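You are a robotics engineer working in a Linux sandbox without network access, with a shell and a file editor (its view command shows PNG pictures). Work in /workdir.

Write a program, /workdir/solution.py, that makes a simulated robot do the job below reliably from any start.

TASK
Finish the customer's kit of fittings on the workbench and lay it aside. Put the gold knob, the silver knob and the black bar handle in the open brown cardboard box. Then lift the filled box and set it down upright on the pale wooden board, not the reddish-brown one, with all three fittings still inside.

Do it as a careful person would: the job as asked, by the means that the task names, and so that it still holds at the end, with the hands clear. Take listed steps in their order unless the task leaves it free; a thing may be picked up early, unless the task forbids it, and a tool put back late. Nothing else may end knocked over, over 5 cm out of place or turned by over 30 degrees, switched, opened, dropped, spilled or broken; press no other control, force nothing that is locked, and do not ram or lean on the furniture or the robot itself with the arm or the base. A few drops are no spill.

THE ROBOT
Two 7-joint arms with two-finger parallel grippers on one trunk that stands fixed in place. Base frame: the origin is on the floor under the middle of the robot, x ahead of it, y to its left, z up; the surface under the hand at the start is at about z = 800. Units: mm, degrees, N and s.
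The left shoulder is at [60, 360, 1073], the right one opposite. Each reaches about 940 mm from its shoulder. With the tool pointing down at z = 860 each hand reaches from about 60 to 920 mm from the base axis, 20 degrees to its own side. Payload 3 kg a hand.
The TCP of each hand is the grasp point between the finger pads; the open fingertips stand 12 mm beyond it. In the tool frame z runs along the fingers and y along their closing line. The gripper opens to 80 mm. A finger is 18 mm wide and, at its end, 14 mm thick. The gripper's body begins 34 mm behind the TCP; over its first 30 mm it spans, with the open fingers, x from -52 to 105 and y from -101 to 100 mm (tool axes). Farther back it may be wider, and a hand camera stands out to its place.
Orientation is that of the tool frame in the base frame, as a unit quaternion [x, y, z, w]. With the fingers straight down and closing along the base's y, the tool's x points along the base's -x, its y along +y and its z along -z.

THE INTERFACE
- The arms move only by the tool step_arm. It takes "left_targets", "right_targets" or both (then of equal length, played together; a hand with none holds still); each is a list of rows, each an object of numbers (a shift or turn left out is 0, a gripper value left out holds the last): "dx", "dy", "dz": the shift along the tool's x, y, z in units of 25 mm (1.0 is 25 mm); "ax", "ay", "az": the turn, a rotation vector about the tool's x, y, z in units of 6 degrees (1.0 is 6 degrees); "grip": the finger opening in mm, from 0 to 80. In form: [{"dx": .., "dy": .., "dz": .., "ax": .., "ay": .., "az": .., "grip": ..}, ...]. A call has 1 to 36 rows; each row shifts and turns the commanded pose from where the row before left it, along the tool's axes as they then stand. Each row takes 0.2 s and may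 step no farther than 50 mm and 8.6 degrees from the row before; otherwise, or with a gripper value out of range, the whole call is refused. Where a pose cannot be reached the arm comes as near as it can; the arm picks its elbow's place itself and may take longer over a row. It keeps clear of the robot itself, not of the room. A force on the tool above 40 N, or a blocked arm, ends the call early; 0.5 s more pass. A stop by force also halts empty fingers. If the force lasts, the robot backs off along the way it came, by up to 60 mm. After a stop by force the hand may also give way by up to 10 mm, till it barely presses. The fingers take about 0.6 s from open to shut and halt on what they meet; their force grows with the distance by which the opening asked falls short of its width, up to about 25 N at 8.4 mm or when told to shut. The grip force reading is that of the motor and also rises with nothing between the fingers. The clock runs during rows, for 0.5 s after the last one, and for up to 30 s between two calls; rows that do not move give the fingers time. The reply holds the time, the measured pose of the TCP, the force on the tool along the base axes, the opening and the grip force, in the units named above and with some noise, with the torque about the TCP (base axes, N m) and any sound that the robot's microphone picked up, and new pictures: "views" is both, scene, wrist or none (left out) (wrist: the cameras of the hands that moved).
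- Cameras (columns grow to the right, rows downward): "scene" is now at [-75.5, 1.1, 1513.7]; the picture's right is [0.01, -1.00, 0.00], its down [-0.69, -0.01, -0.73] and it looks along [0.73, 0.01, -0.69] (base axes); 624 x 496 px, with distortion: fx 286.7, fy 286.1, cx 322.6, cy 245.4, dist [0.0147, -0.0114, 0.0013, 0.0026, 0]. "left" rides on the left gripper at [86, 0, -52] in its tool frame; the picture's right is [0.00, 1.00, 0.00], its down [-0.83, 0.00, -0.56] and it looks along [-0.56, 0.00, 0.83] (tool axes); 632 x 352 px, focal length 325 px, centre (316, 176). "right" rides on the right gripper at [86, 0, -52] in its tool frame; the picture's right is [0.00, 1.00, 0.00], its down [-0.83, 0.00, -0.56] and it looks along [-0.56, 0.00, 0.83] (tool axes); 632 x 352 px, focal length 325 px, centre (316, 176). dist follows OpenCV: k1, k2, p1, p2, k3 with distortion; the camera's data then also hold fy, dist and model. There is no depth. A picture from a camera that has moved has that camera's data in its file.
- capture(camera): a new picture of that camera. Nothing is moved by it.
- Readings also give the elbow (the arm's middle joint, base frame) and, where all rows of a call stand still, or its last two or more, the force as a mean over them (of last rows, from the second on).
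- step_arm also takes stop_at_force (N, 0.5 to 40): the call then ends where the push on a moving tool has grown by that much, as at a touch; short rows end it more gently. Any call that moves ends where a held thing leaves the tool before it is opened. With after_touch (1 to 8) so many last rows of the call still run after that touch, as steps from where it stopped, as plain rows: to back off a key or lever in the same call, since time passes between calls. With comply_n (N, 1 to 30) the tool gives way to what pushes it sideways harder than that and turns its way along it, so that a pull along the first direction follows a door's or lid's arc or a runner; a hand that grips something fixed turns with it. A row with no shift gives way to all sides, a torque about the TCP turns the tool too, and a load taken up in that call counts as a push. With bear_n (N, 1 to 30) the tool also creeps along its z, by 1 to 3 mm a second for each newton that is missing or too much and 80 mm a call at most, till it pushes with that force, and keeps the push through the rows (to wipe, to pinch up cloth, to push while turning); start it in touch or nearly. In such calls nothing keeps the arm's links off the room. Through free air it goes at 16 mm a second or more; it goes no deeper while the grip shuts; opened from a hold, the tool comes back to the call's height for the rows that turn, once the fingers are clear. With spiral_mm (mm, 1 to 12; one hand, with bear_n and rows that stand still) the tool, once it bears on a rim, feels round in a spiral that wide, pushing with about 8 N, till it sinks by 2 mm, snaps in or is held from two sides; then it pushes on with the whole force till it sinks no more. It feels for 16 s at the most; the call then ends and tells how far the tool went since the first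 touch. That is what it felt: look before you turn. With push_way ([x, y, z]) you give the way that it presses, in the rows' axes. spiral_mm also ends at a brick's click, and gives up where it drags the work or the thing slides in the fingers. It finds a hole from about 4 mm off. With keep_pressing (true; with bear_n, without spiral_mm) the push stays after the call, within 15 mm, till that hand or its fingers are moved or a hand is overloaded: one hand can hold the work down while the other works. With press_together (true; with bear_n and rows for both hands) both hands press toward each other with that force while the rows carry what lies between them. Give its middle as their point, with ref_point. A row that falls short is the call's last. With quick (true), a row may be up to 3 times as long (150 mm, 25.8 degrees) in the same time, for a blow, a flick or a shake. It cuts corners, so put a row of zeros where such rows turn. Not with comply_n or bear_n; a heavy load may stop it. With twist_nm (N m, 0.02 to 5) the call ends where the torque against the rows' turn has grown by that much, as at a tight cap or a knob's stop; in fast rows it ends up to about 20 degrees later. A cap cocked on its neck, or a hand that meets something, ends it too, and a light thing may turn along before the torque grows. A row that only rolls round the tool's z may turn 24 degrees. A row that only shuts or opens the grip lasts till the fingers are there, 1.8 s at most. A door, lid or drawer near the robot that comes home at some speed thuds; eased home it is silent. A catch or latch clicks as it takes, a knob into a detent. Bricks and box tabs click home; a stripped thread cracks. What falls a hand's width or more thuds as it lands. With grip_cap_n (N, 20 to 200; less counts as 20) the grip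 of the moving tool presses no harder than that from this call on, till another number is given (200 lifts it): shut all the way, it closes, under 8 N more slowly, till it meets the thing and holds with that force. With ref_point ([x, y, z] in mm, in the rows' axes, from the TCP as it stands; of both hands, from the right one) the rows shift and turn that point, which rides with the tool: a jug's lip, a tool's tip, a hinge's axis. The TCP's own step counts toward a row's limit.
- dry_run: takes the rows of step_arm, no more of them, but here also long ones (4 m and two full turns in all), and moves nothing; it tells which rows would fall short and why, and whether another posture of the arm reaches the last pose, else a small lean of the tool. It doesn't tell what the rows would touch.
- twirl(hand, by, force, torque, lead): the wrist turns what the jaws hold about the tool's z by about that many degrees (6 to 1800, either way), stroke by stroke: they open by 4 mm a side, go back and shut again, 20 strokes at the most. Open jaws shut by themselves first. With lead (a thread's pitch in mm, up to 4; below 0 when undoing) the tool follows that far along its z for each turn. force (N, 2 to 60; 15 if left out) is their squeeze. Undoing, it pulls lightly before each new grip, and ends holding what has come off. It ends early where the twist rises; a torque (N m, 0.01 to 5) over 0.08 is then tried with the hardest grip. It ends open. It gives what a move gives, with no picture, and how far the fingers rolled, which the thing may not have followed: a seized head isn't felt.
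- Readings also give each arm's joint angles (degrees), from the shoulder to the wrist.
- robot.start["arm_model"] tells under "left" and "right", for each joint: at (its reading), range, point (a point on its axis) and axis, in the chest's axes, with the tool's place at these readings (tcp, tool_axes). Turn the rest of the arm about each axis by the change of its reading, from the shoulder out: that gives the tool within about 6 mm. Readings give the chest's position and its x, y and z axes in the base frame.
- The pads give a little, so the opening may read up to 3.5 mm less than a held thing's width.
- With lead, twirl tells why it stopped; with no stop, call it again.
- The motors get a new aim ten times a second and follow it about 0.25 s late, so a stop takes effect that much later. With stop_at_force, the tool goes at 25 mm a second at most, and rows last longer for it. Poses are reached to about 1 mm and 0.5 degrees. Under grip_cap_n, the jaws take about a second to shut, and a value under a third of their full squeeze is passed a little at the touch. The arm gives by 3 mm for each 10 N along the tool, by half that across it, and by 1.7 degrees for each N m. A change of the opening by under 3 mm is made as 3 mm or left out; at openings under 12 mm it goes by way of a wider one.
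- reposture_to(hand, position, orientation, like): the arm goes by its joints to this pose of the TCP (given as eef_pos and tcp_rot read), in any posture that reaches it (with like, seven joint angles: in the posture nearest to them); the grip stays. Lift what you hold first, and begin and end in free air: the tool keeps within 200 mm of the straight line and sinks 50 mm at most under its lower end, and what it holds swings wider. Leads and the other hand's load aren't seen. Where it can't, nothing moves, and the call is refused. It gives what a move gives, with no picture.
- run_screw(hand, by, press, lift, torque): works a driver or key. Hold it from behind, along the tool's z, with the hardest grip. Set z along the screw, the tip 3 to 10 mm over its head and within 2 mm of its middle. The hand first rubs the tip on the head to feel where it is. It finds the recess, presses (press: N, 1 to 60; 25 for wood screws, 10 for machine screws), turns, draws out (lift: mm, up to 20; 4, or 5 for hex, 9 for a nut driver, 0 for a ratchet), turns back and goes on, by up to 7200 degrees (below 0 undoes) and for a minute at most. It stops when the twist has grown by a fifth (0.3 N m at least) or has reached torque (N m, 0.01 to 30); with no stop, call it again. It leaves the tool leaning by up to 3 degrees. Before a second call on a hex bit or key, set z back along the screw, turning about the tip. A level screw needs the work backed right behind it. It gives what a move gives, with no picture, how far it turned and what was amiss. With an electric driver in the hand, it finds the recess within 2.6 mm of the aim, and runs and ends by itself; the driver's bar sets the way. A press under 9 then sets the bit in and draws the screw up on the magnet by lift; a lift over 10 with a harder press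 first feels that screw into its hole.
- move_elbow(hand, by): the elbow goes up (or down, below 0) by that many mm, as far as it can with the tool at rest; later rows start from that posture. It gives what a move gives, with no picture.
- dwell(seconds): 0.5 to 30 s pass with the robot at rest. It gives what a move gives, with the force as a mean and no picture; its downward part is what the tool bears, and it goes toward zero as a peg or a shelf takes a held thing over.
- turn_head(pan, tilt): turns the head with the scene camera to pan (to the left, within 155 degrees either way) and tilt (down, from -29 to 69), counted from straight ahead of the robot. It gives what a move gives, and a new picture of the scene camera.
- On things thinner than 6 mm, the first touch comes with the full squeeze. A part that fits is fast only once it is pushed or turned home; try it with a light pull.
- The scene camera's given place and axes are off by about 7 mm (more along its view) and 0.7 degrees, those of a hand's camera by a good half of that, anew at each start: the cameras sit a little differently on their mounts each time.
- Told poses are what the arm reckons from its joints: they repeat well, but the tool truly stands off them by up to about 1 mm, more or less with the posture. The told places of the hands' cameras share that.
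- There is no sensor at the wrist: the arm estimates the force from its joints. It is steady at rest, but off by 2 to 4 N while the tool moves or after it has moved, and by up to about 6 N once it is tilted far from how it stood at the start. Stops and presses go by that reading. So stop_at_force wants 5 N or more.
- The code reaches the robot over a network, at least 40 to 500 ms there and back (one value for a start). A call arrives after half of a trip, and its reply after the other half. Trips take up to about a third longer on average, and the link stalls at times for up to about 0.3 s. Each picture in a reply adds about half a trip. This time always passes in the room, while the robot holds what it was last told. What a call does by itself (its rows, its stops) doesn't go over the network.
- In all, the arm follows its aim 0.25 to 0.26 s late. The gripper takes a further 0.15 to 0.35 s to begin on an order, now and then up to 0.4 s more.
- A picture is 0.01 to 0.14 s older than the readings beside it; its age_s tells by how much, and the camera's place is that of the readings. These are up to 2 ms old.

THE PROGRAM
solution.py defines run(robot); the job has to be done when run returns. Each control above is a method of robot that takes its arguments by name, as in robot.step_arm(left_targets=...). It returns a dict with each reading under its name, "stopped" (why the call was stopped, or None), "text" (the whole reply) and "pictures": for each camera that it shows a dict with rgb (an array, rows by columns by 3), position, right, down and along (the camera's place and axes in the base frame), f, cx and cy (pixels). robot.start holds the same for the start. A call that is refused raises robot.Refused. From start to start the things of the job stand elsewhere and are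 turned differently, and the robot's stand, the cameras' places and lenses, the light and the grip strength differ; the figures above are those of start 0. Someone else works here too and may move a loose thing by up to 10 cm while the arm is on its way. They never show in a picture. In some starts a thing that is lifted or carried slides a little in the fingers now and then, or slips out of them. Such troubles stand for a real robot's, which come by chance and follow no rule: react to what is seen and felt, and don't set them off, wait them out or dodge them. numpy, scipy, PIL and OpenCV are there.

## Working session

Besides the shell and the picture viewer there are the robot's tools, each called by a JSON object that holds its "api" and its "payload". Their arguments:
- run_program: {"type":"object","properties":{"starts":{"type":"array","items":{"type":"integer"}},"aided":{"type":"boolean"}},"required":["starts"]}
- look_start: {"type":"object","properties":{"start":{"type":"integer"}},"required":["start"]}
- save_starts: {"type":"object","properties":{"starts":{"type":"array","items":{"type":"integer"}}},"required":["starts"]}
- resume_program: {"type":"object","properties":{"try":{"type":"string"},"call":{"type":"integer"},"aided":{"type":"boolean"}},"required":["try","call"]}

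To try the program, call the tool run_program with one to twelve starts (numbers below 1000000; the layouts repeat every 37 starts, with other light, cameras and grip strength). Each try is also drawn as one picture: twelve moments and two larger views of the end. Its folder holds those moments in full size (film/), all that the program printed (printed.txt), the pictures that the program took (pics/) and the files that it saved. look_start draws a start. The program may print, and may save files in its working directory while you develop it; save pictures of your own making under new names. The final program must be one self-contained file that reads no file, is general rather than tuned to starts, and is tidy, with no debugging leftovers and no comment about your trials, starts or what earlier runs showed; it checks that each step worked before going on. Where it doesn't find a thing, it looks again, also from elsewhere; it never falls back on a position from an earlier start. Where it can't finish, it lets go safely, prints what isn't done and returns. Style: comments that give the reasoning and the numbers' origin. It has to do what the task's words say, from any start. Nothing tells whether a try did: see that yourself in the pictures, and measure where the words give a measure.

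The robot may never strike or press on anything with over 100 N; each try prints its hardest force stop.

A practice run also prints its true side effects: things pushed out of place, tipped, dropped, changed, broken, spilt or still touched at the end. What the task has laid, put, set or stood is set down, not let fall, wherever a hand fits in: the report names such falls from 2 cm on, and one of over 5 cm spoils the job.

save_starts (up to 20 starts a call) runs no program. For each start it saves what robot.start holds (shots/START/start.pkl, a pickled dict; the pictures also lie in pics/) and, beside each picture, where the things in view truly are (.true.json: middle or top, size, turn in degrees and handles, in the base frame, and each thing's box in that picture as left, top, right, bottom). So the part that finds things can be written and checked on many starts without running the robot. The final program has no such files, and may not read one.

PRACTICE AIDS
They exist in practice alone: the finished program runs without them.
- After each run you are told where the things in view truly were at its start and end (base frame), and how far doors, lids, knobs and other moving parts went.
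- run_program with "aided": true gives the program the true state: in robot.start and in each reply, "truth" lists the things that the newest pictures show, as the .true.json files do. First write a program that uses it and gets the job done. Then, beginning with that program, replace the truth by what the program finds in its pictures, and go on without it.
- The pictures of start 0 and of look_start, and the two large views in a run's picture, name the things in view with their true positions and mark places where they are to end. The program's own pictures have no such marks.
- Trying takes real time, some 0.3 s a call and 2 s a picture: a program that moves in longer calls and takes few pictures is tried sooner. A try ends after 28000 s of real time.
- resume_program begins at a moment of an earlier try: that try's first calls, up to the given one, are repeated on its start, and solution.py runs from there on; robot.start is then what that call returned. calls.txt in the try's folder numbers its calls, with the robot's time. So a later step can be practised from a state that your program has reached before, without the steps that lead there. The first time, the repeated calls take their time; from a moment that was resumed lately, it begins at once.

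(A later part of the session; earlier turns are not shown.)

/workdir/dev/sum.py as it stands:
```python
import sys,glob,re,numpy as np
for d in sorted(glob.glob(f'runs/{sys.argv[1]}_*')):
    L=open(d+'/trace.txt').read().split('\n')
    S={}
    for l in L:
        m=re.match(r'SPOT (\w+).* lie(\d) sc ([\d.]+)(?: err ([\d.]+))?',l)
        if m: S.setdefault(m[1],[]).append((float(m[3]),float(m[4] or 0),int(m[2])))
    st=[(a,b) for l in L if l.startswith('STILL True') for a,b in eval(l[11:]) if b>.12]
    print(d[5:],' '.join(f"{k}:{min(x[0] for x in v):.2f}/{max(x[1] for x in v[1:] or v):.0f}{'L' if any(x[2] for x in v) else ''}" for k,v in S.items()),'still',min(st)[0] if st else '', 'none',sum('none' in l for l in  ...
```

```bash
cd /workdir && python3 dev/sum.py 031; for s in 100 108 109; do echo == $s; grep -B11 -A9 "fingers shut" runs/031_start$s/trace.txt | cut -c1-150; done
```

```text
031_start100 box:0.48/0 board:0.70/0 gold:0.51/0 silver:0.51/0 bar:0.42/0 still 0.55 none 0 dry 0 | gol20 sir20 sir20 bal10 bor0
031_start101 box:0.49/0 board:0.78/0 gold:0.42/0 silver:0.49/0 bar:0.48/0 still 0.49 none 0 dry 0 | gol0 sir0 bal20 bor0
031_start102 box:0.45/0 board:0.78/0 gold:0.39/0L silver:0.51/0 bar:0.41/0 still 0.52 none 0 dry 0 | gol0 sir0 bal10 bor0
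031_start103 box:0.50/0 board:0.79/0 gold:0.44/0 silver:0.51/0 bar:0.38/0 still 0.53 none 0 dry 0 | gol0 sir0 bal20 bal20 bor0 bor0
031_start104 box:0.48/0 board:0.75/0 gold:0.43/0 silver:0.41/0 bar:0.41/0 still 0.53 none 0 dry 0 | gol0 sir0 sir0 bar20 bor0
031_start105 box:0.45/0 board:0.72/0 gold:0.46/0 silver:0.51/0 bar:0.50/0 still 0.54 none 0 dry 0 | gol0 sir0 bal20 bor0
031_start106 box:0.48/0 board:0.67/0 gold:0.43/0 silver:0.36/0 bar:0.43/0 still 0.54 none 0 dry 0 | gol0 sir0 bal10 bor0
031_start107 box:0.50/0 board:0.73/0 gold:0.40/0 silver:0.54/0 bar:0.48/0 still 0.52 none 0 dry 0 | gol0 sir0 bal10 bor0
031_start108 box:0.47/0 board:0.53/0 gold:0.45/0 silver:0.41/0 bar:0.40/0 still 0.54 none 0 dry 0 | gol0 sir0 bal-10 bar20 bor0
031_start109 box:0.52/0 board:0.66/0 gold:0.42/0 silver:0.47/0 bar:0.41/0 still 0.56 none 0 dry 0 | gol0 gol0 gol0 sir0 bal20 bor0
031_start110 box:0.52/0 board:0.78/0 gold:0.48/0 silver:0.46/0 bar:0.43/0 still 0.57 none 0 dry 0 | gol0 sir0 bal20 bor0
031_start111 box:0.49/0 board:0.70/0 gold:0.41/0 silver:0.53/0 bar:0.41/0 still 0.52 none 1 dry 0 | gol0 sir0 bal20 bor10
== 100
   #10 t94 r n1 [603.0, -292.3, 956.5] op 80.0 F [0.3, -0.7, -0.5] T [-0.06, -0.21, 0.02]    PIC
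SPOT silver knob [ 587.1 -291.   800.     0. ] lie0 sc 0.56
STILL True [[0.77, 0.15], [0.0, 0.0]]
TAKE silver knob right [  3.8  -2.2  14.4 150.   20. ]
   #11 t100 r n24 [590.8, -293.3, 930.4] op 80.0 F [1.1, 0.5, -0.6] T [-0.21, -0.03, -0.06]    
   #11 t102 r n4 [590.8, -293.2, 930.4] op 46.0 F [1.1, 0.5, -0.5] T [-0.2, -0.03, -0.07]    
   #11 t103 r n1 [590.8, -293.2, 930.4] op 46.0 F [1.2, 0.5, -0.5] T [-0.21, -0.03, -0.07]    PIC
STILL True [[0.81, 0.08], [0.0, 0.0]]
   #12 t110 r n32 [594.2, -291.5, 822.2] op 46.0 F [0.7, -0.5, 0.4] T [-0.02, -0.18, 0.09] guard   
   #12 t114 r n23 [592.4, -292.7, 815.0] op 46.0 F [0.4, -0.3, 0.5] T [-0.09, -0.09, 0.11] guard stopped in row 19 (right hand): the force on the tool
   #12 t116 r n4 [592.4, -292.8, 815.0] op 27.1 F [0.4, -0.4, 0.5] T [-0.08, -0.09, 0.1]    
Trying again: the fingers shut to 27.1 mm on the silver knob
   #12 t118 r n4 [592.4, -292.8, 815.0] op 46.0 F [0.4, -0.4, 0.4] T [-0.09, -0.08, 0.1]    
   #12 t120 r n7 [592.2, -292.3, 929.4] op 46.0 F [0.7, -0.4, -0.5] T [0.04, -0.06, 0.0]    
   #12 t122 r n11 [647.2, 34.2, 1056.3] op 46.0 F [1.4, -1.4, 0.2] T [-0.03, -0.07, 0.03]    
   #12 t123 r n1 [647.2, 34.1, 1055.8] op 46.0 F [1.6, -1.1, 0.6] T [-0.06, -0.08, 0.08]    PIC
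SPOT box [646.8  30.7 800.  177.5] lie0 sc 0.61
SPOT gold knob [620.   51.3 804.5   0. ] lie0 sc 0.53
   #13 t127 r n11 [580.3, -274.4, 957.8] op 46.0 F [0.8, -0.7, 0.2] T [-0.11, -0.03, 0.03]    
   #13 t128 r n1 [580.4, -274.2, 957.8] op 46.0 F [0.8, -0.7, 0.1] T [-0.12, -0.04, 0.03]    PIC
SPOT silver knob [ 597.6 -390.6  800.     0. ] lie0 sc 0.51
== 108
   #15 t158 l n1 [549.6, 110.8, 956.2] op 46.4 F [0.7, -0.8, 1.4] T [0.13, 0.14, -0.09]    PIC
SPOT bar handle [553.5 130.6 800.  350.1] lie0 sc 0.50
STILL True [[0.64, 0.45], [0.0, 0.0]]
TAKE bar handle left [ 64.   21.3  13.4 270.  -10. ]
   #16 t161 l n7 [620.4, 141.2, 930.5] op 46.4 F [-0.9, -0.3, 1.5] T [0.19, 0.02, -0.1]    
   #16 t163 l n4 [620.4, 141.1, 930.6] op 24.3 F [-0.8, -0.4, 1.5] T [0.21, 0.01, -0.09]    
   #16 t164 l n1 [620.4, 141.1, 930.6] op 24.3 F [-0.9, -0.4, 1.5] T [0.19, 0.01, -0.09]    PIC
STILL True [[0.6, 0.51], [0.7, 0.22]]
   #17 t171 l n32 [620.0, 140.6, 820.1] op 24.3 F [-0.4, 0.3, 2.1] T [0.05, 0.04, 0.06] guard   
   #17 t175 l n21 [620.0, 140.9, 814.0] op 24.3 F [-1.1, 0.1, 2.4] T [0.02, -0.07, 0.04] guard stopped in row 17 (left hand): the force on the tool ch
   #17 t176 l n4 [620.0, 140.9, 814.0] op 0.0 F [-1.0, 0.2, 1.9] T [0.0, -0.08, 0.06]    
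Trying again: the fingers shut to 0.0 mm on the bar handle
   #17 t178 l n4 [620.0, 140.9, 814.0] op 23.9 F [-1.0, 0.1, 1.9] T [0.01, -0.08, 0.06]    
   #17 t180 l n7 [619.7, 141.3, 930.1] op 23.9 F [-1.7, -0.5, -0.6] T [-0.08, -0.19, -0.05]    
   #17 t183 l n8 [657.3, -47.5, 1056.7] op 23.9 F [0.5, -0.8, 0.2] T [0.03, -0.01, 0.18]    
   #17 t184 l n1 [657.4, -47.3, 1056.7] op 23.9 F [0.4, -0.7, 0.3] T [0.01, -0.01, 0.18]    PIC
SPOT box [658.1 -43.9 800.   -0.3] lie0 sc 0.58
SPOT gold knob [635.1 -73.6 804.5   0. ] lie0 sc 0.46
SPOT silver knob [637.3 -11.8 804.5   0. ] lie0 sc 0.59
   #18 t187 l n8 [550.6, 113.4, 956.1] op 23.9 F [-0.2, -2.5, -0.1] T [0.39, -0.06, -0.04]    
   #18 t188 l n1 [550.8, 113.3, 956.1] op 23.9 F [-0.3, -2.5, -0.1] T [0.39, -0.07, -0.05]    PIC
== 109
   #8 t72 l n1 [744.6, 256.9, 956.9] op 46.2 F [2.0, -1.1, -0.3] T [0.09, 0.12, -0.14]    PIC
SPOT gold knob [753.  292.7 800.    0. ] lie0 sc 0.72
STILL True [[0.56, 0.51], [0.0, 0.0]]
TAKE gold knob left [  0.   0.  12. 285.   0.]
   #9 t75 l n7 [753.7, 292.6, 930.1] op 46.2 F [0.9, 1.0, -0.7] T [0.0, -0.02, -0.07]    
   #9 t77 l n4 [753.7, 292.4, 930.1] op 46.2 F [0.9, 1.0, -0.8] T [-0.01, -0.02, -0.07]    
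   #9 t78 l n1 [753.7, 292.5, 930.1] op 46.2 F [0.7, 1.0, -0.7] T [-0.01, -0.03, -0.07]    PIC
STILL True [[0.56, 0.47], [0.92, 0.01]]
   #10 t85 l n33 [753.4, 292.8, 817.6] op 46.2 F [2.0, 0.0, 0.2] T [-0.01, 0.14, -0.01] guard   
   #10 t89 l n19 [753.1, 292.8, 812.4] op 46.2 F [1.7, 0.4, 0.6] T [0.05, -0.03, -0.12] guard stopped in row 15 (left hand): the force on the tool cha
   #10 t91 l n4 [753.1, 292.8, 812.5] op 27.4 F [2.0, 0.4, 0.2] T [0.02, 0.02, -0.13]    
Trying again: the fingers shut to 27.4 mm on the gold knob
   #10 t93 l n4 [753.1, 292.9, 812.5] op 46.2 F [1.8, 0.2, 0.1] T [0.04, 0.0, -0.13]    
   #10 t95 l n7 [753.2, 292.4, 929.6] op 46.2 F [0.9, 1.2, -0.5] T [-0.13, 0.08, -0.05]    
   #10 t98 l n8 [675.4, 111.7, 1056.2] op 46.2 F [0.7, 0.6, 0.2] T [-0.19, -0.03, -0.15]    
   #10 t98 l n1 [675.4, 111.9, 1056.2] op 46.2 F [0.8, 0.7, 0.2] T [-0.19, -0.02, -0.15]    PIC
SPOT box [674.7 114.2 800.   -0.6] lie0 sc 0.58
   #11 t102 l n8 [753.1, 274.7, 957.2] op 46.2 F [2.2, -1.3, -0.8] T [0.15, 0.14, -0.03]    
   #11 t103 l n1 [753.1, 274.9, 957.3] op 46.2 F [2.3, -1.1, -0.7] T [0.13, 0.14, -0.02]    PIC
SPOT gold knob [658.5 306.2 800.    0. ] lie0 sc 0.65
   #12 t105 l n5 [658.8, 288.6, 956.7] op 46.2 F [2.1, -0.4, -0.5] T [0.16, 0.13, -0.13]    
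```

```bash
cd /workdir && for s in 103 104 109; do echo == $s; grep -h "TAKE\|lost what\|left the tool" runs/031_start$s/trace.txt | cut -c1-110;  grep -B3 "left the tool" runs/031_start$s/trace.txt | cut -c1-110; done
```

```text
== 103
TAKE gold knob left [  0.   0.  12. 345.   0.]
TAKE silver knob right [ 0.  0. 12. 90.  0.]
TAKE bar handle left [ 3.   0.  14.4  0.  20. ]
   #17 t195 l n6 [655.6, 254.2, 827.0] op 0.0 F [-0.3, -1.1, -0.1] T [0.17, -0.08, -0.07]  stopped in row 6 (l
Trying again: the left hand lost what it held
TAKE bar handle left [ 12.    0.   14.4 180.   20. ]
TAKE box right [ -3.1 -97.8  51.    0.    0. ]
   #25 t303 r n8 [657.8, -57.3, 909.5] op 0.0 F [-1.2, 1.3, -2.3] T [0.06, -0.07, 0.13]  stopped in row 8 (rig
Trying again: the right hand lost what it held
TAKE box right [ -3.1 -97.8  51.    0.    0. ]
   #17 t187 l n32 [656.8, 255.1, 820.5] op 25.2 F [-1.5, -0.1, 2.2] T [0.11, -0.29, 0.2] guard   
   #17 t191 l n20 [655.8, 254.1, 814.9] op 25.1 F [-0.9, -0.7, 3.0] T [0.27, -0.14, 0.21] guard stopped in row
   #17 t193 l n4 [655.8, 254.1, 814.9] op 9.5 F [-0.7, -0.7, 2.6] T [0.25, -0.11, 0.22]    
   #17 t195 l n6 [655.6, 254.2, 827.0] op 0.0 F [-0.3, -1.1, -0.1] T [0.17, -0.08, -0.07]  stopped in row 6 (l
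--
   #25 t296 r n16 [657.5, -58.3, 850.4] op 40.4 F [1.6, -2.0, 0.1] T [0.36, 0.06, 0.35] guard   
   #25 t298 r n4 [657.6, -58.3, 850.6] op 4.0 F [0.9, -1.7, 0.2] T [0.41, -0.02, 0.39]    
   #25 t300 r n6 [657.5, -58.5, 862.7] op 4.0 F [0.3, -1.4, -4.5] T [-0.06, -0.09, 0.2]    
   #25 t303 r n8 [657.8, -57.3, 909.5] op 0.0 F [-1.2, 1.3, -2.3] T [0.06, -0.07, 0.13]  stopped in row 8 (rig
== 104
TAKE gold knob left [  0.   0.  12. 270.   0.]
TAKE silver knob right [ 0.  0. 12. 90.  0.]
   #12 t114 r n6 [496.5, -423.4, 824.0] op 26.9 F [0.5, 2.1, -0.5] T [-0.29, 0.25, -0.13]  stopped in row 6 (r
Trying again: the right hand lost what it held
TAKE silver knob right [ 0.  0. 12. 30.  0.]
TAKE bar handle right [-12.    0.   14.4   0.   20. ]
TAKE box right [ -4.1 -97.8  51.    0.    0. ]
   #12 t106 r n33 [496.8, -423.1, 818.2] op 46.1 F [-1.0, 2.3, 0.6] T [-0.22, -0.04, 0.02] guard   
   #12 t110 r n20 [497.0, -423.1, 812.3] op 46.1 F [0.4, 1.1, 1.7] T [-0.07, 0.25, -0.02] guard stopped in row
   #12 t112 r n4 [497.2, -423.1, 812.5] op 29.2 F [0.1, 0.7, 2.1] T [-0.07, 0.2, -0.02]    
   #12 t114 r n6 [496.5, -423.4, 824.0] op 26.9 F [0.5, 2.1, -0.5] T [-0.29, 0.25, -0.13]  stopped in row 6 (r
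== 109
TAKE gold knob left [  0.   0.  12. 240.   0.]
   #7 t61 l n12 [743.4, 275.1, 930.1] op 0.0 F [0.9, 0.7, 0.3] T [-0.07, 0.16, -0.1]  stopped in row 8 (left h
Trying again: the left hand lost what it held
TAKE gold knob left [  0.   0.  12. 285.   0.]
TAKE gold knob left [  0.   0.  12. 300.   0.]
TAKE silver knob right [  0.   0.  12. 165.   0.]
TAKE bar handle left [-12.    0.   14.4   0.   20. ]
TAKE box right [ -2.4 -97.8  51.    0.    0. ]
   #7 t55 l n4 [755.2, 300.3, 813.1] op 28.9 F [1.9, 1.1, 3.2] T [-0.07, 0.31, -0.1]    
   #7 t57 l n6 [754.7, 300.6, 824.2] op 28.9 F [1.5, 0.6, -0.9] T [-0.06, 0.16, -0.22]    
   #7 t59 l n4 [754.7, 300.6, 824.1] op 28.9 F [1.4, 0.8, -1.0] T [-0.08, 0.16, -0.21]    
   #7 t61 l n12 [743.4, 275.1, 930.1] op 0.0 F [0.9, 0.7, 0.3] T [-0.07, 0.16, -0.1]  stopped in row 8 (left h
```

```bash
cd /workdir && grep -B3 -A6 "lie[12]" runs/031_start102/trace.txt | cut -c1-150; grep -B3 -A6 "SPOT [gsb][a-z]* [a-z]* none" runs/031_start111/trace.txt | cut -c1-150; grep -A22 "TAKE bar" runs/031_start106/trace.txt | cut -c1-130
```

```text
   #14 t140 r n3 [632.0, -53.9, 1074.8] op 46.2 F [-0.3, 1.0, -0.4] T [-0.16, 0.13, -0.12]    
   #14 t140 r n1 [632.0, -53.9, 1074.6] op 46.2 F [-0.3, 1.0, -0.5] T [-0.16, 0.13, -0.12]    PIC
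SPOT box [705.3 -27.6 800.  109.3] lie0 sc 0.45
SPOT gold knob [677.7 -56.7 804.5   0. ] lie1 sc 0.39
SPOT silver knob [740.9 -34.9 804.5   0. ] lie0 sc 0.58
   #15 t145 r n14 [430.2, -480.3, 1118.0] op 46.2 F [1.3, 0.7, -0.4] T [-0.03, 0.26, -0.11]    
   #15 t146 r n3 [430.5, -479.8, 1120.3] op 46.2 F [0.5, 0.3, -0.8] T [-0.15, 0.19, -0.15]    
   #15 t149 l n12 [667.6, 238.6, 956.2] op 45.8 F [1.2, 0.5, 0.3] T [0.22, 0.15, -0.22]    
   #15 t150 l n1 [667.5, 238.8, 956.4] op 45.8 F [1.1, 0.6, 0.3] T [0.22, 0.14, -0.21]    PIC
SPOT bar handle [649.8 239.8 800.  271.2] lie0 sc 0.41
   #15 t150 r n17 [431.0, -480.9, 1118.8] op 46.1 F [0.7, 1.1, 0.7] T [-0.06, 0.16, 0.08]    
   #15 t154 l n13 [674.4, 194.1, 955.8] op 46.4 F [2.3, -0.2, 1.0] T [-0.16, 0.07, 0.02]    
   #15 t154 l n1 [674.3, 194.1, 956.3] op 46.4 F [3.3, -0.5, 1.0] T [-0.14, 0.16, 0.04]    PIC
SPOT bar handle none
   #16 t157 l n6 [654.1, 189.3, 1096.2] op 46.4 F [0.1, -1.9, 0.6] T [0.01, -0.09, -0.14]    
   #16 t158 l n1 [654.1, 189.2, 1096.1] op 46.4 F [0.3, -1.7, 0.8] T [-0.03, -0.07, -0.12]    PIC
SPOT bar handle [656.9 189.2 800.  102. ] lie0 sc 0.41
   #17 t166 l n27 [639.6, 182.8, 956.8] op 46.4 F [2.1, -0.5, 1.5] T [0.06, 0.2, 0.14]    
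   #17 t166 l n1 [639.6, 182.8, 956.8] op 46.4 F [2.0, -0.6, 1.7] T [0.03, 0.21, 0.13]    PIC
SPOT bar handle [657.2 188.4 800.  102.5] lie0 sc 0.56
TAKE bar handle left [-13.7   0.   13.4   0.   10. ]
   #16 t160 l n15 [689.2, 234.5, 929.7] op 46.2 F [0.2, 1.9, 0.8] T [0.12, 0.01, 0.12]    
   #16 t162 l n4 [689.2, 234.5, 929.7] op 25.2 F [0.1, 2.0, 0.7] T [0.1, 0.01, 0.11]    
   #16 t162 l n1 [689.2, 234.5, 929.7] op 25.2 F [0.1, 2.0, 0.7] T [0.1, 0.01, 0.13]    PIC
STILL True [[0.58, 0.32], [0.0, 0.0]]
   #17 t170 l n32 [689.1, 234.2, 819.5] op 25.2 F [-0.6, 0.0, 1.3] T [0.13, 0.11, 0.23] guard   
   #17 t174 l n20 [689.0, 233.7, 813.3] op 25.2 F [0.4, 0.7, 1.1] T [0.19, 0.1, 0.13] guard stopped in row 19 (left hand): the for
   #17 t176 l n4 [688.9, 233.7, 813.3] op 9.4 F [0.7, 0.4, 0.8] T [0.25, 0.1, 0.13]    
   #17 t178 l n6 [689.2, 233.9, 825.3] op 9.4 F [0.5, 2.1, -1.1] T [0.02, 0.04, 0.04]    
   #17 t182 l n16 [689.0, 233.6, 930.3] op 9.4 F [-0.3, 1.9, 1.3] T [-0.11, -0.04, 0.03]    
   #17 t182 l n1 [688.9, 233.5, 930.0] op 9.4 F [-0.3, 1.9, 1.3] T [-0.11, -0.04, 0.04]    PIC
STILL True [[0.56, 0.25], [0.0, 0.0]]
   #18 t186 l n13 [744.2, 41.1, 865.9] op 9.4 F [0.1, 0.2, 0.4] T [0.05, 0.02, 0.02]    
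   #18 t188 l n10 [743.8, 40.3, 832.1] op 9.4 F [1.0, -0.7, 0.0] T [0.05, 0.15, 0.03] guard   
   #18 t195 l n36 [744.0, 39.8, 817.2] op 9.4 F [-0.5, 0.8, 1.8] T [0.04, -0.18, 0.05] guard stopped in row 31 (left hand): the fo
   #18 t197 l n4 [744.0, 39.8, 817.2] op 25.5 F [-0.1, 0.4, 1.6] T [-0.11, -0.16, 0.03]    
   #18 t199 l n7 [743.3, 39.3, 930.0] op 25.5 F [-1.8, 1.1, 1.7] T [-0.02, -0.16, -0.12]    
   #18 t201 l n6 [709.7, 38.4, 1056.2] op 25.5 F [1.0, 0.7, 0.7] T [0.15, 0.05, 0.08]    
   #18 t201 l n1 [709.8, 38.5, 1056.2] op 25.5 F [1.0, 0.7, 0.9] T [0.14, 0.07, 0.09]    PIC
SPOT box [708.2  39.5 800.   -0.2] lie0 sc 0.56
SPOT gold knob [686.1   9.1 804.5   0. ] lie0 sc 0.44
SPOT silver knob [685.7  69.  804.5   0. ] lie0 sc 0.54
SPOT bar handle [735.9  28.2 804.5 240.4] lie0 sc 0.50
```

View /workdir/runs/031_start103/film.png

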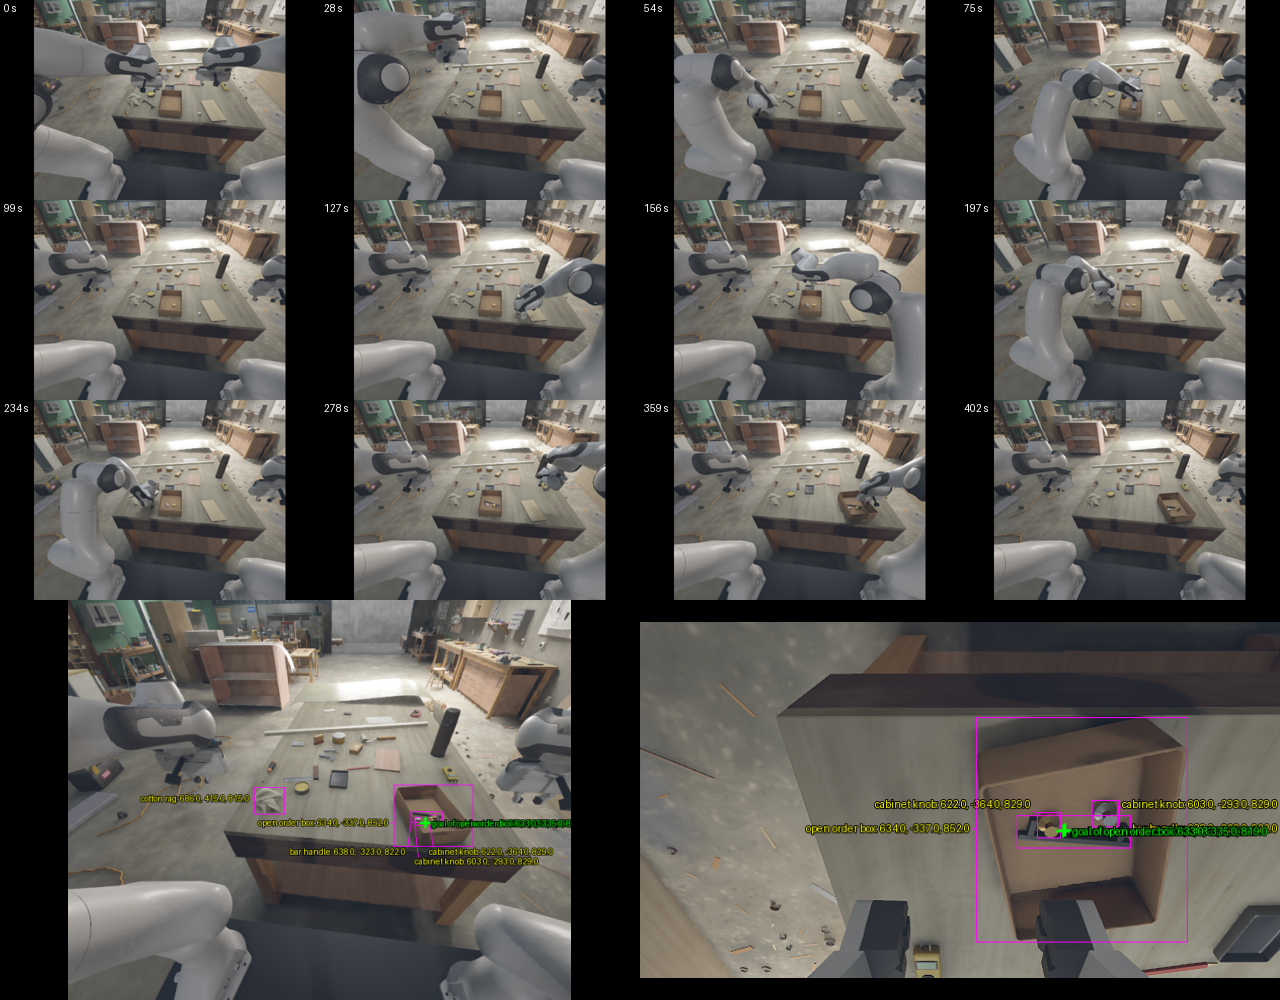

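```bash
cd /workdir && awk '/TAKE bar/{f=1} f' runs/031_start106/trace.txt | sed -n 20,70p | cut -c1-130; cat dev/lost.py
```

```text
SPOT box [708.2  39.5 800.   -0.2] lie0 sc 0.56
SPOT gold knob [686.1   9.1 804.5   0. ] lie0 sc 0.44
SPOT silver knob [685.7  69.  804.5   0. ] lie0 sc 0.54
SPOT bar handle [735.9  28.2 804.5 240.4] lie0 sc 0.50
   #19 t205 l n3 [707.6, 38.0, 1057.0] op 25.5 F [1.2, 0.1, 0.9] T [0.23, -0.03, 0.13]    
   #19 t206 l n1 [707.6, 38.0, 1057.0] op 25.5 F [1.2, 0.0, 0.9] T [0.22, -0.04, 0.13]    PIC
SPOT box [708.4  39.8 800.   -0.2] lie0 sc 0.57
   #20 t211 l n19 [427.8, 478.2, 1119.6] op 25.5 F [-0.4, 1.1, -0.5] T [0.05, -0.21, 0.01]    
   #20 t212 l n3 [430.7, 480.1, 1119.7] op 25.5 F [-1.7, 0.6, 0.5] T [0.06, -0.42, 0.0]    
   #20 t218 r n24 [871.7, -341.1, 1056.2] op 46.2 F [0.7, -1.8, -0.9] T [0.01, -0.14, 0.06]    
   #20 t219 r n1 [871.6, -341.0, 1056.1] op 46.2 F [0.8, -1.7, -0.9] T [0.01, -0.13, 0.06]    PIC
SPOT board [ 870.8 -336.9  800.    60.2] lie0 sc 0.81
TAKE box right [ -2.8 -97.8  51.  180.    0. ]
   #21 t222 r n11 [705.7, -57.5, 930.3] op 46.2 F [0.6, -1.6, 0.0] T [0.27, -0.09, -0.13]    
   #21 t224 r n4 [705.7, -57.5, 930.3] op 40.2 F [0.5, -1.6, -0.2] T [0.26, -0.16, -0.13]    
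   #21 t225 r n1 [705.7, -57.6, 930.4] op 40.2 F [0.5, -1.6, -0.1] T [0.26, -0.16, -0.12]    PIC
STILL True [[0.83, 0.48], [0.0, 0.0]]
   #22 t230 r n21 [705.8, -57.7, 857.1] op 40.2 F [-0.4, -1.3, 0.5] T [0.0, -0.14, 0.01] guard   
   #22 t233 r n14 [706.1, -57.3, 850.4] op 40.2 F [-0.8, -1.7, 0.6] T [0.17, -0.16, 0.12] guard   
   #22 t235 r n4 [706.1, -57.4, 850.4] op 3.8 F [-1.1, -2.1, 0.6] T [0.2, -0.28, 0.04]    
   #22 t236 r n6 [706.1, -57.5, 861.9] op 3.8 F [-0.1, -0.5, -3.3] T [-0.23, -0.02, -0.1]    
   #22 t239 r n8 [705.0, -58.3, 908.9] op 3.8 F [-0.1, -0.5, -3.3] T [-0.22, 0.0, -0.09]    
   #22 t246 r n34 [786.2, -286.0, 910.2] op 3.8 F [0.2, -1.2, -3.7] T [0.17, 0.23, -0.03]    
   #22 t247 r n3 [787.2, -286.4, 902.4] op 3.8 F [0.6, -1.2, -1.4] T [0.16, 0.1, 0.01] guard   
   #22 t255 r n36 [787.3, -286.0, 884.8] op 3.8 F [0.9, -1.4, -2.2] T [0.27, 0.28, 0.02] guard   
   #22 t263 r n36 [787.5, -286.6, 867.2] op 3.8 F [0.2, -0.3, -2.1] T [0.33, 0.22, 0.06] guard   
   #22 t266 r n36 [787.4, -285.4, 862.5] op 3.8 F [0.9, -0.6, -1.3] T [0.26, 0.11, -0.08] guard stopped in row 16 (right hand): th
   #22 t268 r n4 [787.7, -286.3, 862.4] op 39.9 F [-0.1, -0.5, -0.4] T [0.06, 0.0, -0.08]    
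   #22 t270 r n5 [787.7, -286.4, 929.4] op 39.9 F [-0.2, -0.2, 0.6] T [-0.02, -0.08, -0.12]    
   #22 t274 r n16 [868.8, -335.6, 1069.4] op 39.9 F [0.6, -1.7, -0.7] T [0.08, -0.17, -0.07]    
   #22 t275 r n1 [868.8, -335.5, 1069.2] op 39.9 F [0.5, -1.8, -0.7] T [0.1, -0.17, -0.06]    PIC
SPOT box [ 870.2 -336.8  812.    60. ] lie0 sc 0.57
   #23 t277 r n6 [764.8, -276.5, 1067.8] op 39.9 F [0.5, -1.2, -0.9] T [0.09, -0.23, -0.01]    
   #23 t278 r n1 [764.9, -276.6, 1067.9] op 39.9 F [0.5, -1.0, -1.0] T [0.07, -0.23, -0.03]    PIC
SPOT board none
   #24 t281 r n5 [868.5, -336.0, 1068.1] op 39.9 F [0.0, -1.2, 0.6] T [0.14, -0.21, -0.04]    
   #24 t282 r n1 [868.4, -335.8, 1068.0] op 39.9 F [0.0, -1.2, 0.5] T [0.14, -0.21, -0.05]    PIC
SPOT box [ 870.4 -336.5  812.    60. ] lie0 sc 0.56
SPOT gold knob [ 855.4 -302.5  816.5    0. ] lie0 sc 0.55
SPOT silver knob [ 907.3 -332.2  816.5    0. ] lie0 sc 0.64
SPOT bar handle [ 819.5 -393.   816.5  120.9] lie0 sc 0.48
   #25 t286 r n4 [868.4, -335.8, 1067.9] op 39.9 F [0.0, -1.3, 0.4] T [0.15, -0.22, -0.05]    
   #25 t291 r n24 [429.5, -479.4, 1120.7] op 39.9 F [0.4, -0.2, 0.0] T [0.0, -0.08, -0.09]    
Done: the filled box stands on the pale board.
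import sys,glob,re
for d in sorted(sum((glob.glob(f'runs/{a}_*') for a in sys.argv[1:]),[])):
    L=open(d+'/trace.txt').read().split('\n'); out=[]; cur=None
    for l in L:
        if l.startswith('TAKE'):
            m=re.match(r'TAKE (\w\w).* (l|r)\w+ \[.* (-?\d+)\. *\]',l); cur=dict(n=m[1]+m[3],o=[],t0=None,end=''); out.append(cur); continue
        r=re.match(r'   #\d+ t(\d+) \w n(\d+) \[(.*?), (\S+), (\S+)\] op (\S+) F \[.*, (\S+)\] T .*?\] (.*)',l)
        if not r or cur is None or cur['end']: continue
        o=float(r[6]); z=float(r[5])-800
        W={'go':32,'si':32,'ba':11,'bo':6}[cur['n'][:2]]
        if o<W and not cur['o'] and z>70: continue
        if o<W: cur['o'].append(o); cur['t0']=cur['t0'] or int(r[1])
        if 'left the tool' in l: cur['end']=f"X z{z:.0f} +{int(r[1])-cur['t0']}s"
        elif o>=W and cur['o']: cur['end']='ok'
        if 'as much' in l and cur['o']: cur['touch']=z
    f=lambda c:f"{c['n']}:{c['o'][0] if c['o'] else ''}"+(f">{c['o'][-1]}" if c['o'] and c['o'][0]-c['o'][-1]>.5 else '')+(' '+c['end'] if c['end']!='ok' else f" t{c.get('touch',0):.0f}")
    if any('X' in c['end'] or (c['o'] and c['o'][0]-c['o'][-1]>.5) for c in out): print(d[5:],' | '.join(map(f,out)))
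```

```bash
cd /workdir && python3 dev/lost.py 01[2-9] 02[0-5] 03[01] 2>&1 | grep X | cut -c1-220
```

```text
(no output)
```

```bash
cd /workdir && python3 dev/lost.py '01[2-9]' '02[0-5]' '03[01]' 2>&1 | cut -c1-200 | head -50; grep -l "left the tool" runs/*/trace.txt | wc -l
```

```text
Traceback (most recent call last):
  File "/workdir/dev/lost.py", line 3, in <module>
    L=open(d+'/trace.txt').read().split('\n'); out=[]; cur=None
      ~~~~^^^^^^^^^^^^^^^^
FileNotFoundError: [Errno 2] No such file or directory: 'runs/012_start11/trace.txt'
22
```

```bash
cd /workdir && sed -i "s/^    L=open(d/    if not __import__('os').path.exists(d+'\/trace.txt'): continue\n    L=open(d/" dev/lost.py; python3 dev/lost.py '01[2-9]' '02[0-5]' '03[01]' 2>&1 | cut -c1-200 | head -50; ls runs/*/trace.txt | wc -l
```

```text
013_start10 go20:27.4>0.0 X z67 +1s | go20:28.8>0.0 X z66 +1s | go20:0.0 t0 | go20:27.7>0.0 X z99 +2s | go20:29.2 t19 | si-10:29.2>0.0 X z71 +1s | si20:28.4>0.0 X z71 +2s | si20:28.1>0.0 X z110 +1s | 
013_start13 go20:27.0>0.0 X z65 +1s | go20:28.4 t19 | bo0:4.0 t51 | si0:28.4 t20 | ba10:9.4 t20 | bo20:4.0 t74
013_start16 go0:29.0 t17 | si0:29.0>0.0 X z83 +1s | si0:29.5>28.8 t19 | ba20:9.0 t25 | bo0:4.0 t78 | bo0:4.0>0.0 X z93 +4s | bo0:4.0 t64
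017_start14 go20:29.6>28.6 t20 | si20:29.2>15.3 X z84 +4s | si20:28.9>26.9 t23 | ba10:9.5 t20 | bo0:4.1 t63
017_start22 bo0:4.0 t51 | go0:29.1 t16 | si0:30.0>25.2 X z130 +6s | si0:29.1 t16 | ba20:9.5>8.9 t26 | bo0:4.0>0.0 X z109 +6s | bo0:4.0 t64
017_start26 go20:29.9 t19 | si20:29.7>28.7 t20 | ba10:9.5 t20 | bo0:4.0 t64
017_start9 bo0:4.1>0.0 X z93 +7s | go0:29.2 t16 | si0:29.6>23.3 X z101 +5s | si0:29.2>16.3 X z88 +4s | si0:29.2 t16 | ba20:9.4>8.8 t27 | bo0:4.1 t63
018_start12 go0:29.3>28.4 t20 | si0:30.4 t16 | ba10:9.6 t18 | bo0:4.1>0.0 X z110 +3s | bo0:4.1>0.0 X z109 +5s | bo0:4.1 t63
018_start14 go20:27.9 t18 | si20:29.2>25.2 t27 | ba10:9.5 t17 | bo0:3.7 t63
018_start6 go0:30.4 t16 | si0:29.2>18.2 X z74 +6s | si0:30.4 t16 | ba20:9.4 t18 | bo0:3.9 t64
018_start8 go0:29.2 t16 | si20:29.0>27.2 X z27 +1s | si-10:30.5>28.2 t21 | ba20:9.5 t18 | bo10:4.0 t67
019_start24 go0:29.9>10.0 X z130 +7s | go20:29.5>28.6 t20 | si0:29.8>24.2 t26 | ba20:9.5 t19 | bo0:4.0 t63
019_start25 go0:30.2>24.2 t27 | si0:29.2>26.4 t22 | ba-10:9.4 t18 | bo0:4.0 t64
019_start30 go0:29.4>12.2 X z127 +5s | si0:29.1 t19 | ba10:9.3 t18
019_start31 go0:27.1 t0 | go0:30.0 t17 | si0:30.4>21.4 X z131 +8s | ba20:9.4 t23
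019_start32 go0:29.2>26.9 X z24 +2s | go0:28.1 t18 | si0:29.0>27.5 X z24 +2s | si0:29.2 t17 | bo0:4.0 t50 | ba10:9.2 t22 | bo0:4.0 t63
019_start33 go0:30.4>10.5 X z130 +10s | si0:29.0 t19 | ba10:9.4 t19 | bo0:3.8>0.0 X z110 +3s | bo0:3.8 t62
019_start34 go0:30.2 t16 | si0:29.2>23.2 X z106 +5s | si0:30.1 t17 | ba-10:9.4 t18 | bo0:4.0 t62
023_start30 go30:30.1 t0 | go0:29.4>28.8 t18 | si0:  | si0:  | si0:  | si0:  | si0:  | si0:26.6 t0 | si0:26.6 t0 | si0:26.6 t0 | si0:  | si0:26.9 t0 | si20:27.2 t0 | bo0:3.8 t75
024_start42 go0:29.3>28.5 t0 | go20:29.8 t18 | si0:27.0 t0 | si20:29.9>28.6 t0 | ba0:9.4 t0 | ba0:9.4 t17
025_start42 go0:29.0 t0 | go20:29.8 t19 | si0:29.4 t0 | si20:30.2 t15 | si20:30.2 t0 | si10:30.2 t0 | si-10:30.2 t0 | si0:27.4 t0 | si0:29.6>9.1 X z131 +6s | si10:  | si10:30.2>0.0 t28 | si20:  | ba0:
030_start42 go0:29.0>27.8 t0 | go20:29.4>28.6 t20 | si0:30.6 t0 | si30:29.3 t0 | si30:30.4 t0 | si0:29.4 t16 | ba-10:9.4>0.0 X z130 +4s | ba20:9.6 t19 | bo0:4.0>0.0 X z109 +4s | bo0:4.0 t63
031_start101 go0:30.4 t16 | si0:29.0>27.1 t20 | ba20:9.6 t19 | bo0:4.0 t64
031_start103 go0:30.0>24.2 t26 | si0:30.4>29.4 t18 | ba20:9.5>0.0 X z27 +2s | ba20:9.5 t19 | bo0:4.0>0.0 X z110 +5s | bo0:3.9 t63
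031_start104 go0:29.2 t17 | si0:29.2>26.9 X z24 +2s | si0:30.4 t16 | ba20:9.5 t21 | bo0:4.1 t63
031_start109 go0:28.9>0.0 X z130 +6s | go0:27.4 t0 | go0:28.5 t18 | si0:29.2 t17 | ba20:9.6 t19 | bo0:4.1 t63
68
```

```bash
cd /workdir && awk 'length>100{print FILENAME":"FNR": "$0}' src/*.py
```

```text
src/d_view.py:55:         self.marks = cv2.dilate(np.float32(np.linalg.norm(self.field, axis=2) > 0.7), np.ones((5, 5)))
src/e_find.py:16:     """The places in this area where the lie's outline from above matches the picture, best first."""
src/e_find.py:18:     rim = ((edges.normal_a[:, 2] * edges.normal_b[:, 2] < 1e-6) & (np.abs(edges.tangent[:, 2]) < 0.7)
src/e_find.py:95:                 found.append((score * (1.0 if lie is kind.lies[0] else 0.85), Thing(name, lie, place)))
src/f_plan.py:12: # own frame and the greatest pitch, and pitching the other way as far as the camera clears the bench.
src/f_plan.py:33:     return sorted((choice for choice in choices if choice[0] < np.inf), key=lambda choice: choice[0])
src/f_plan.py:227:         from_box = outside(to_own(box.place, spots[:, None] + np.vstack([low, high])), BOX).min(axis=1)
src/f_plan.py:231:                 + np.maximum(*(strain(hand, spots + [0, 0, rise], yaw, pitch) for rise in (0, TRAVEL - z))))
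src/h_job.py:39:         return BENCH + BOARD_HEIGHT * bool(board and outside(to_own(board.place, place[:3]), BOARD) < 0)
src/h_job.py:69:                 choices += cheapest((cost + far + likeness(pose, in_vain), hand, pose) for cost, pose
src/h_job.py:250:         """Cost, grasp and poses of the first plan that its arm can follow; that arm is put to work."""
src/h_job.py:450:     print("Not done: " + "; ".join(undone) if undone else "Done: the filled box stands on the pale board.")
```

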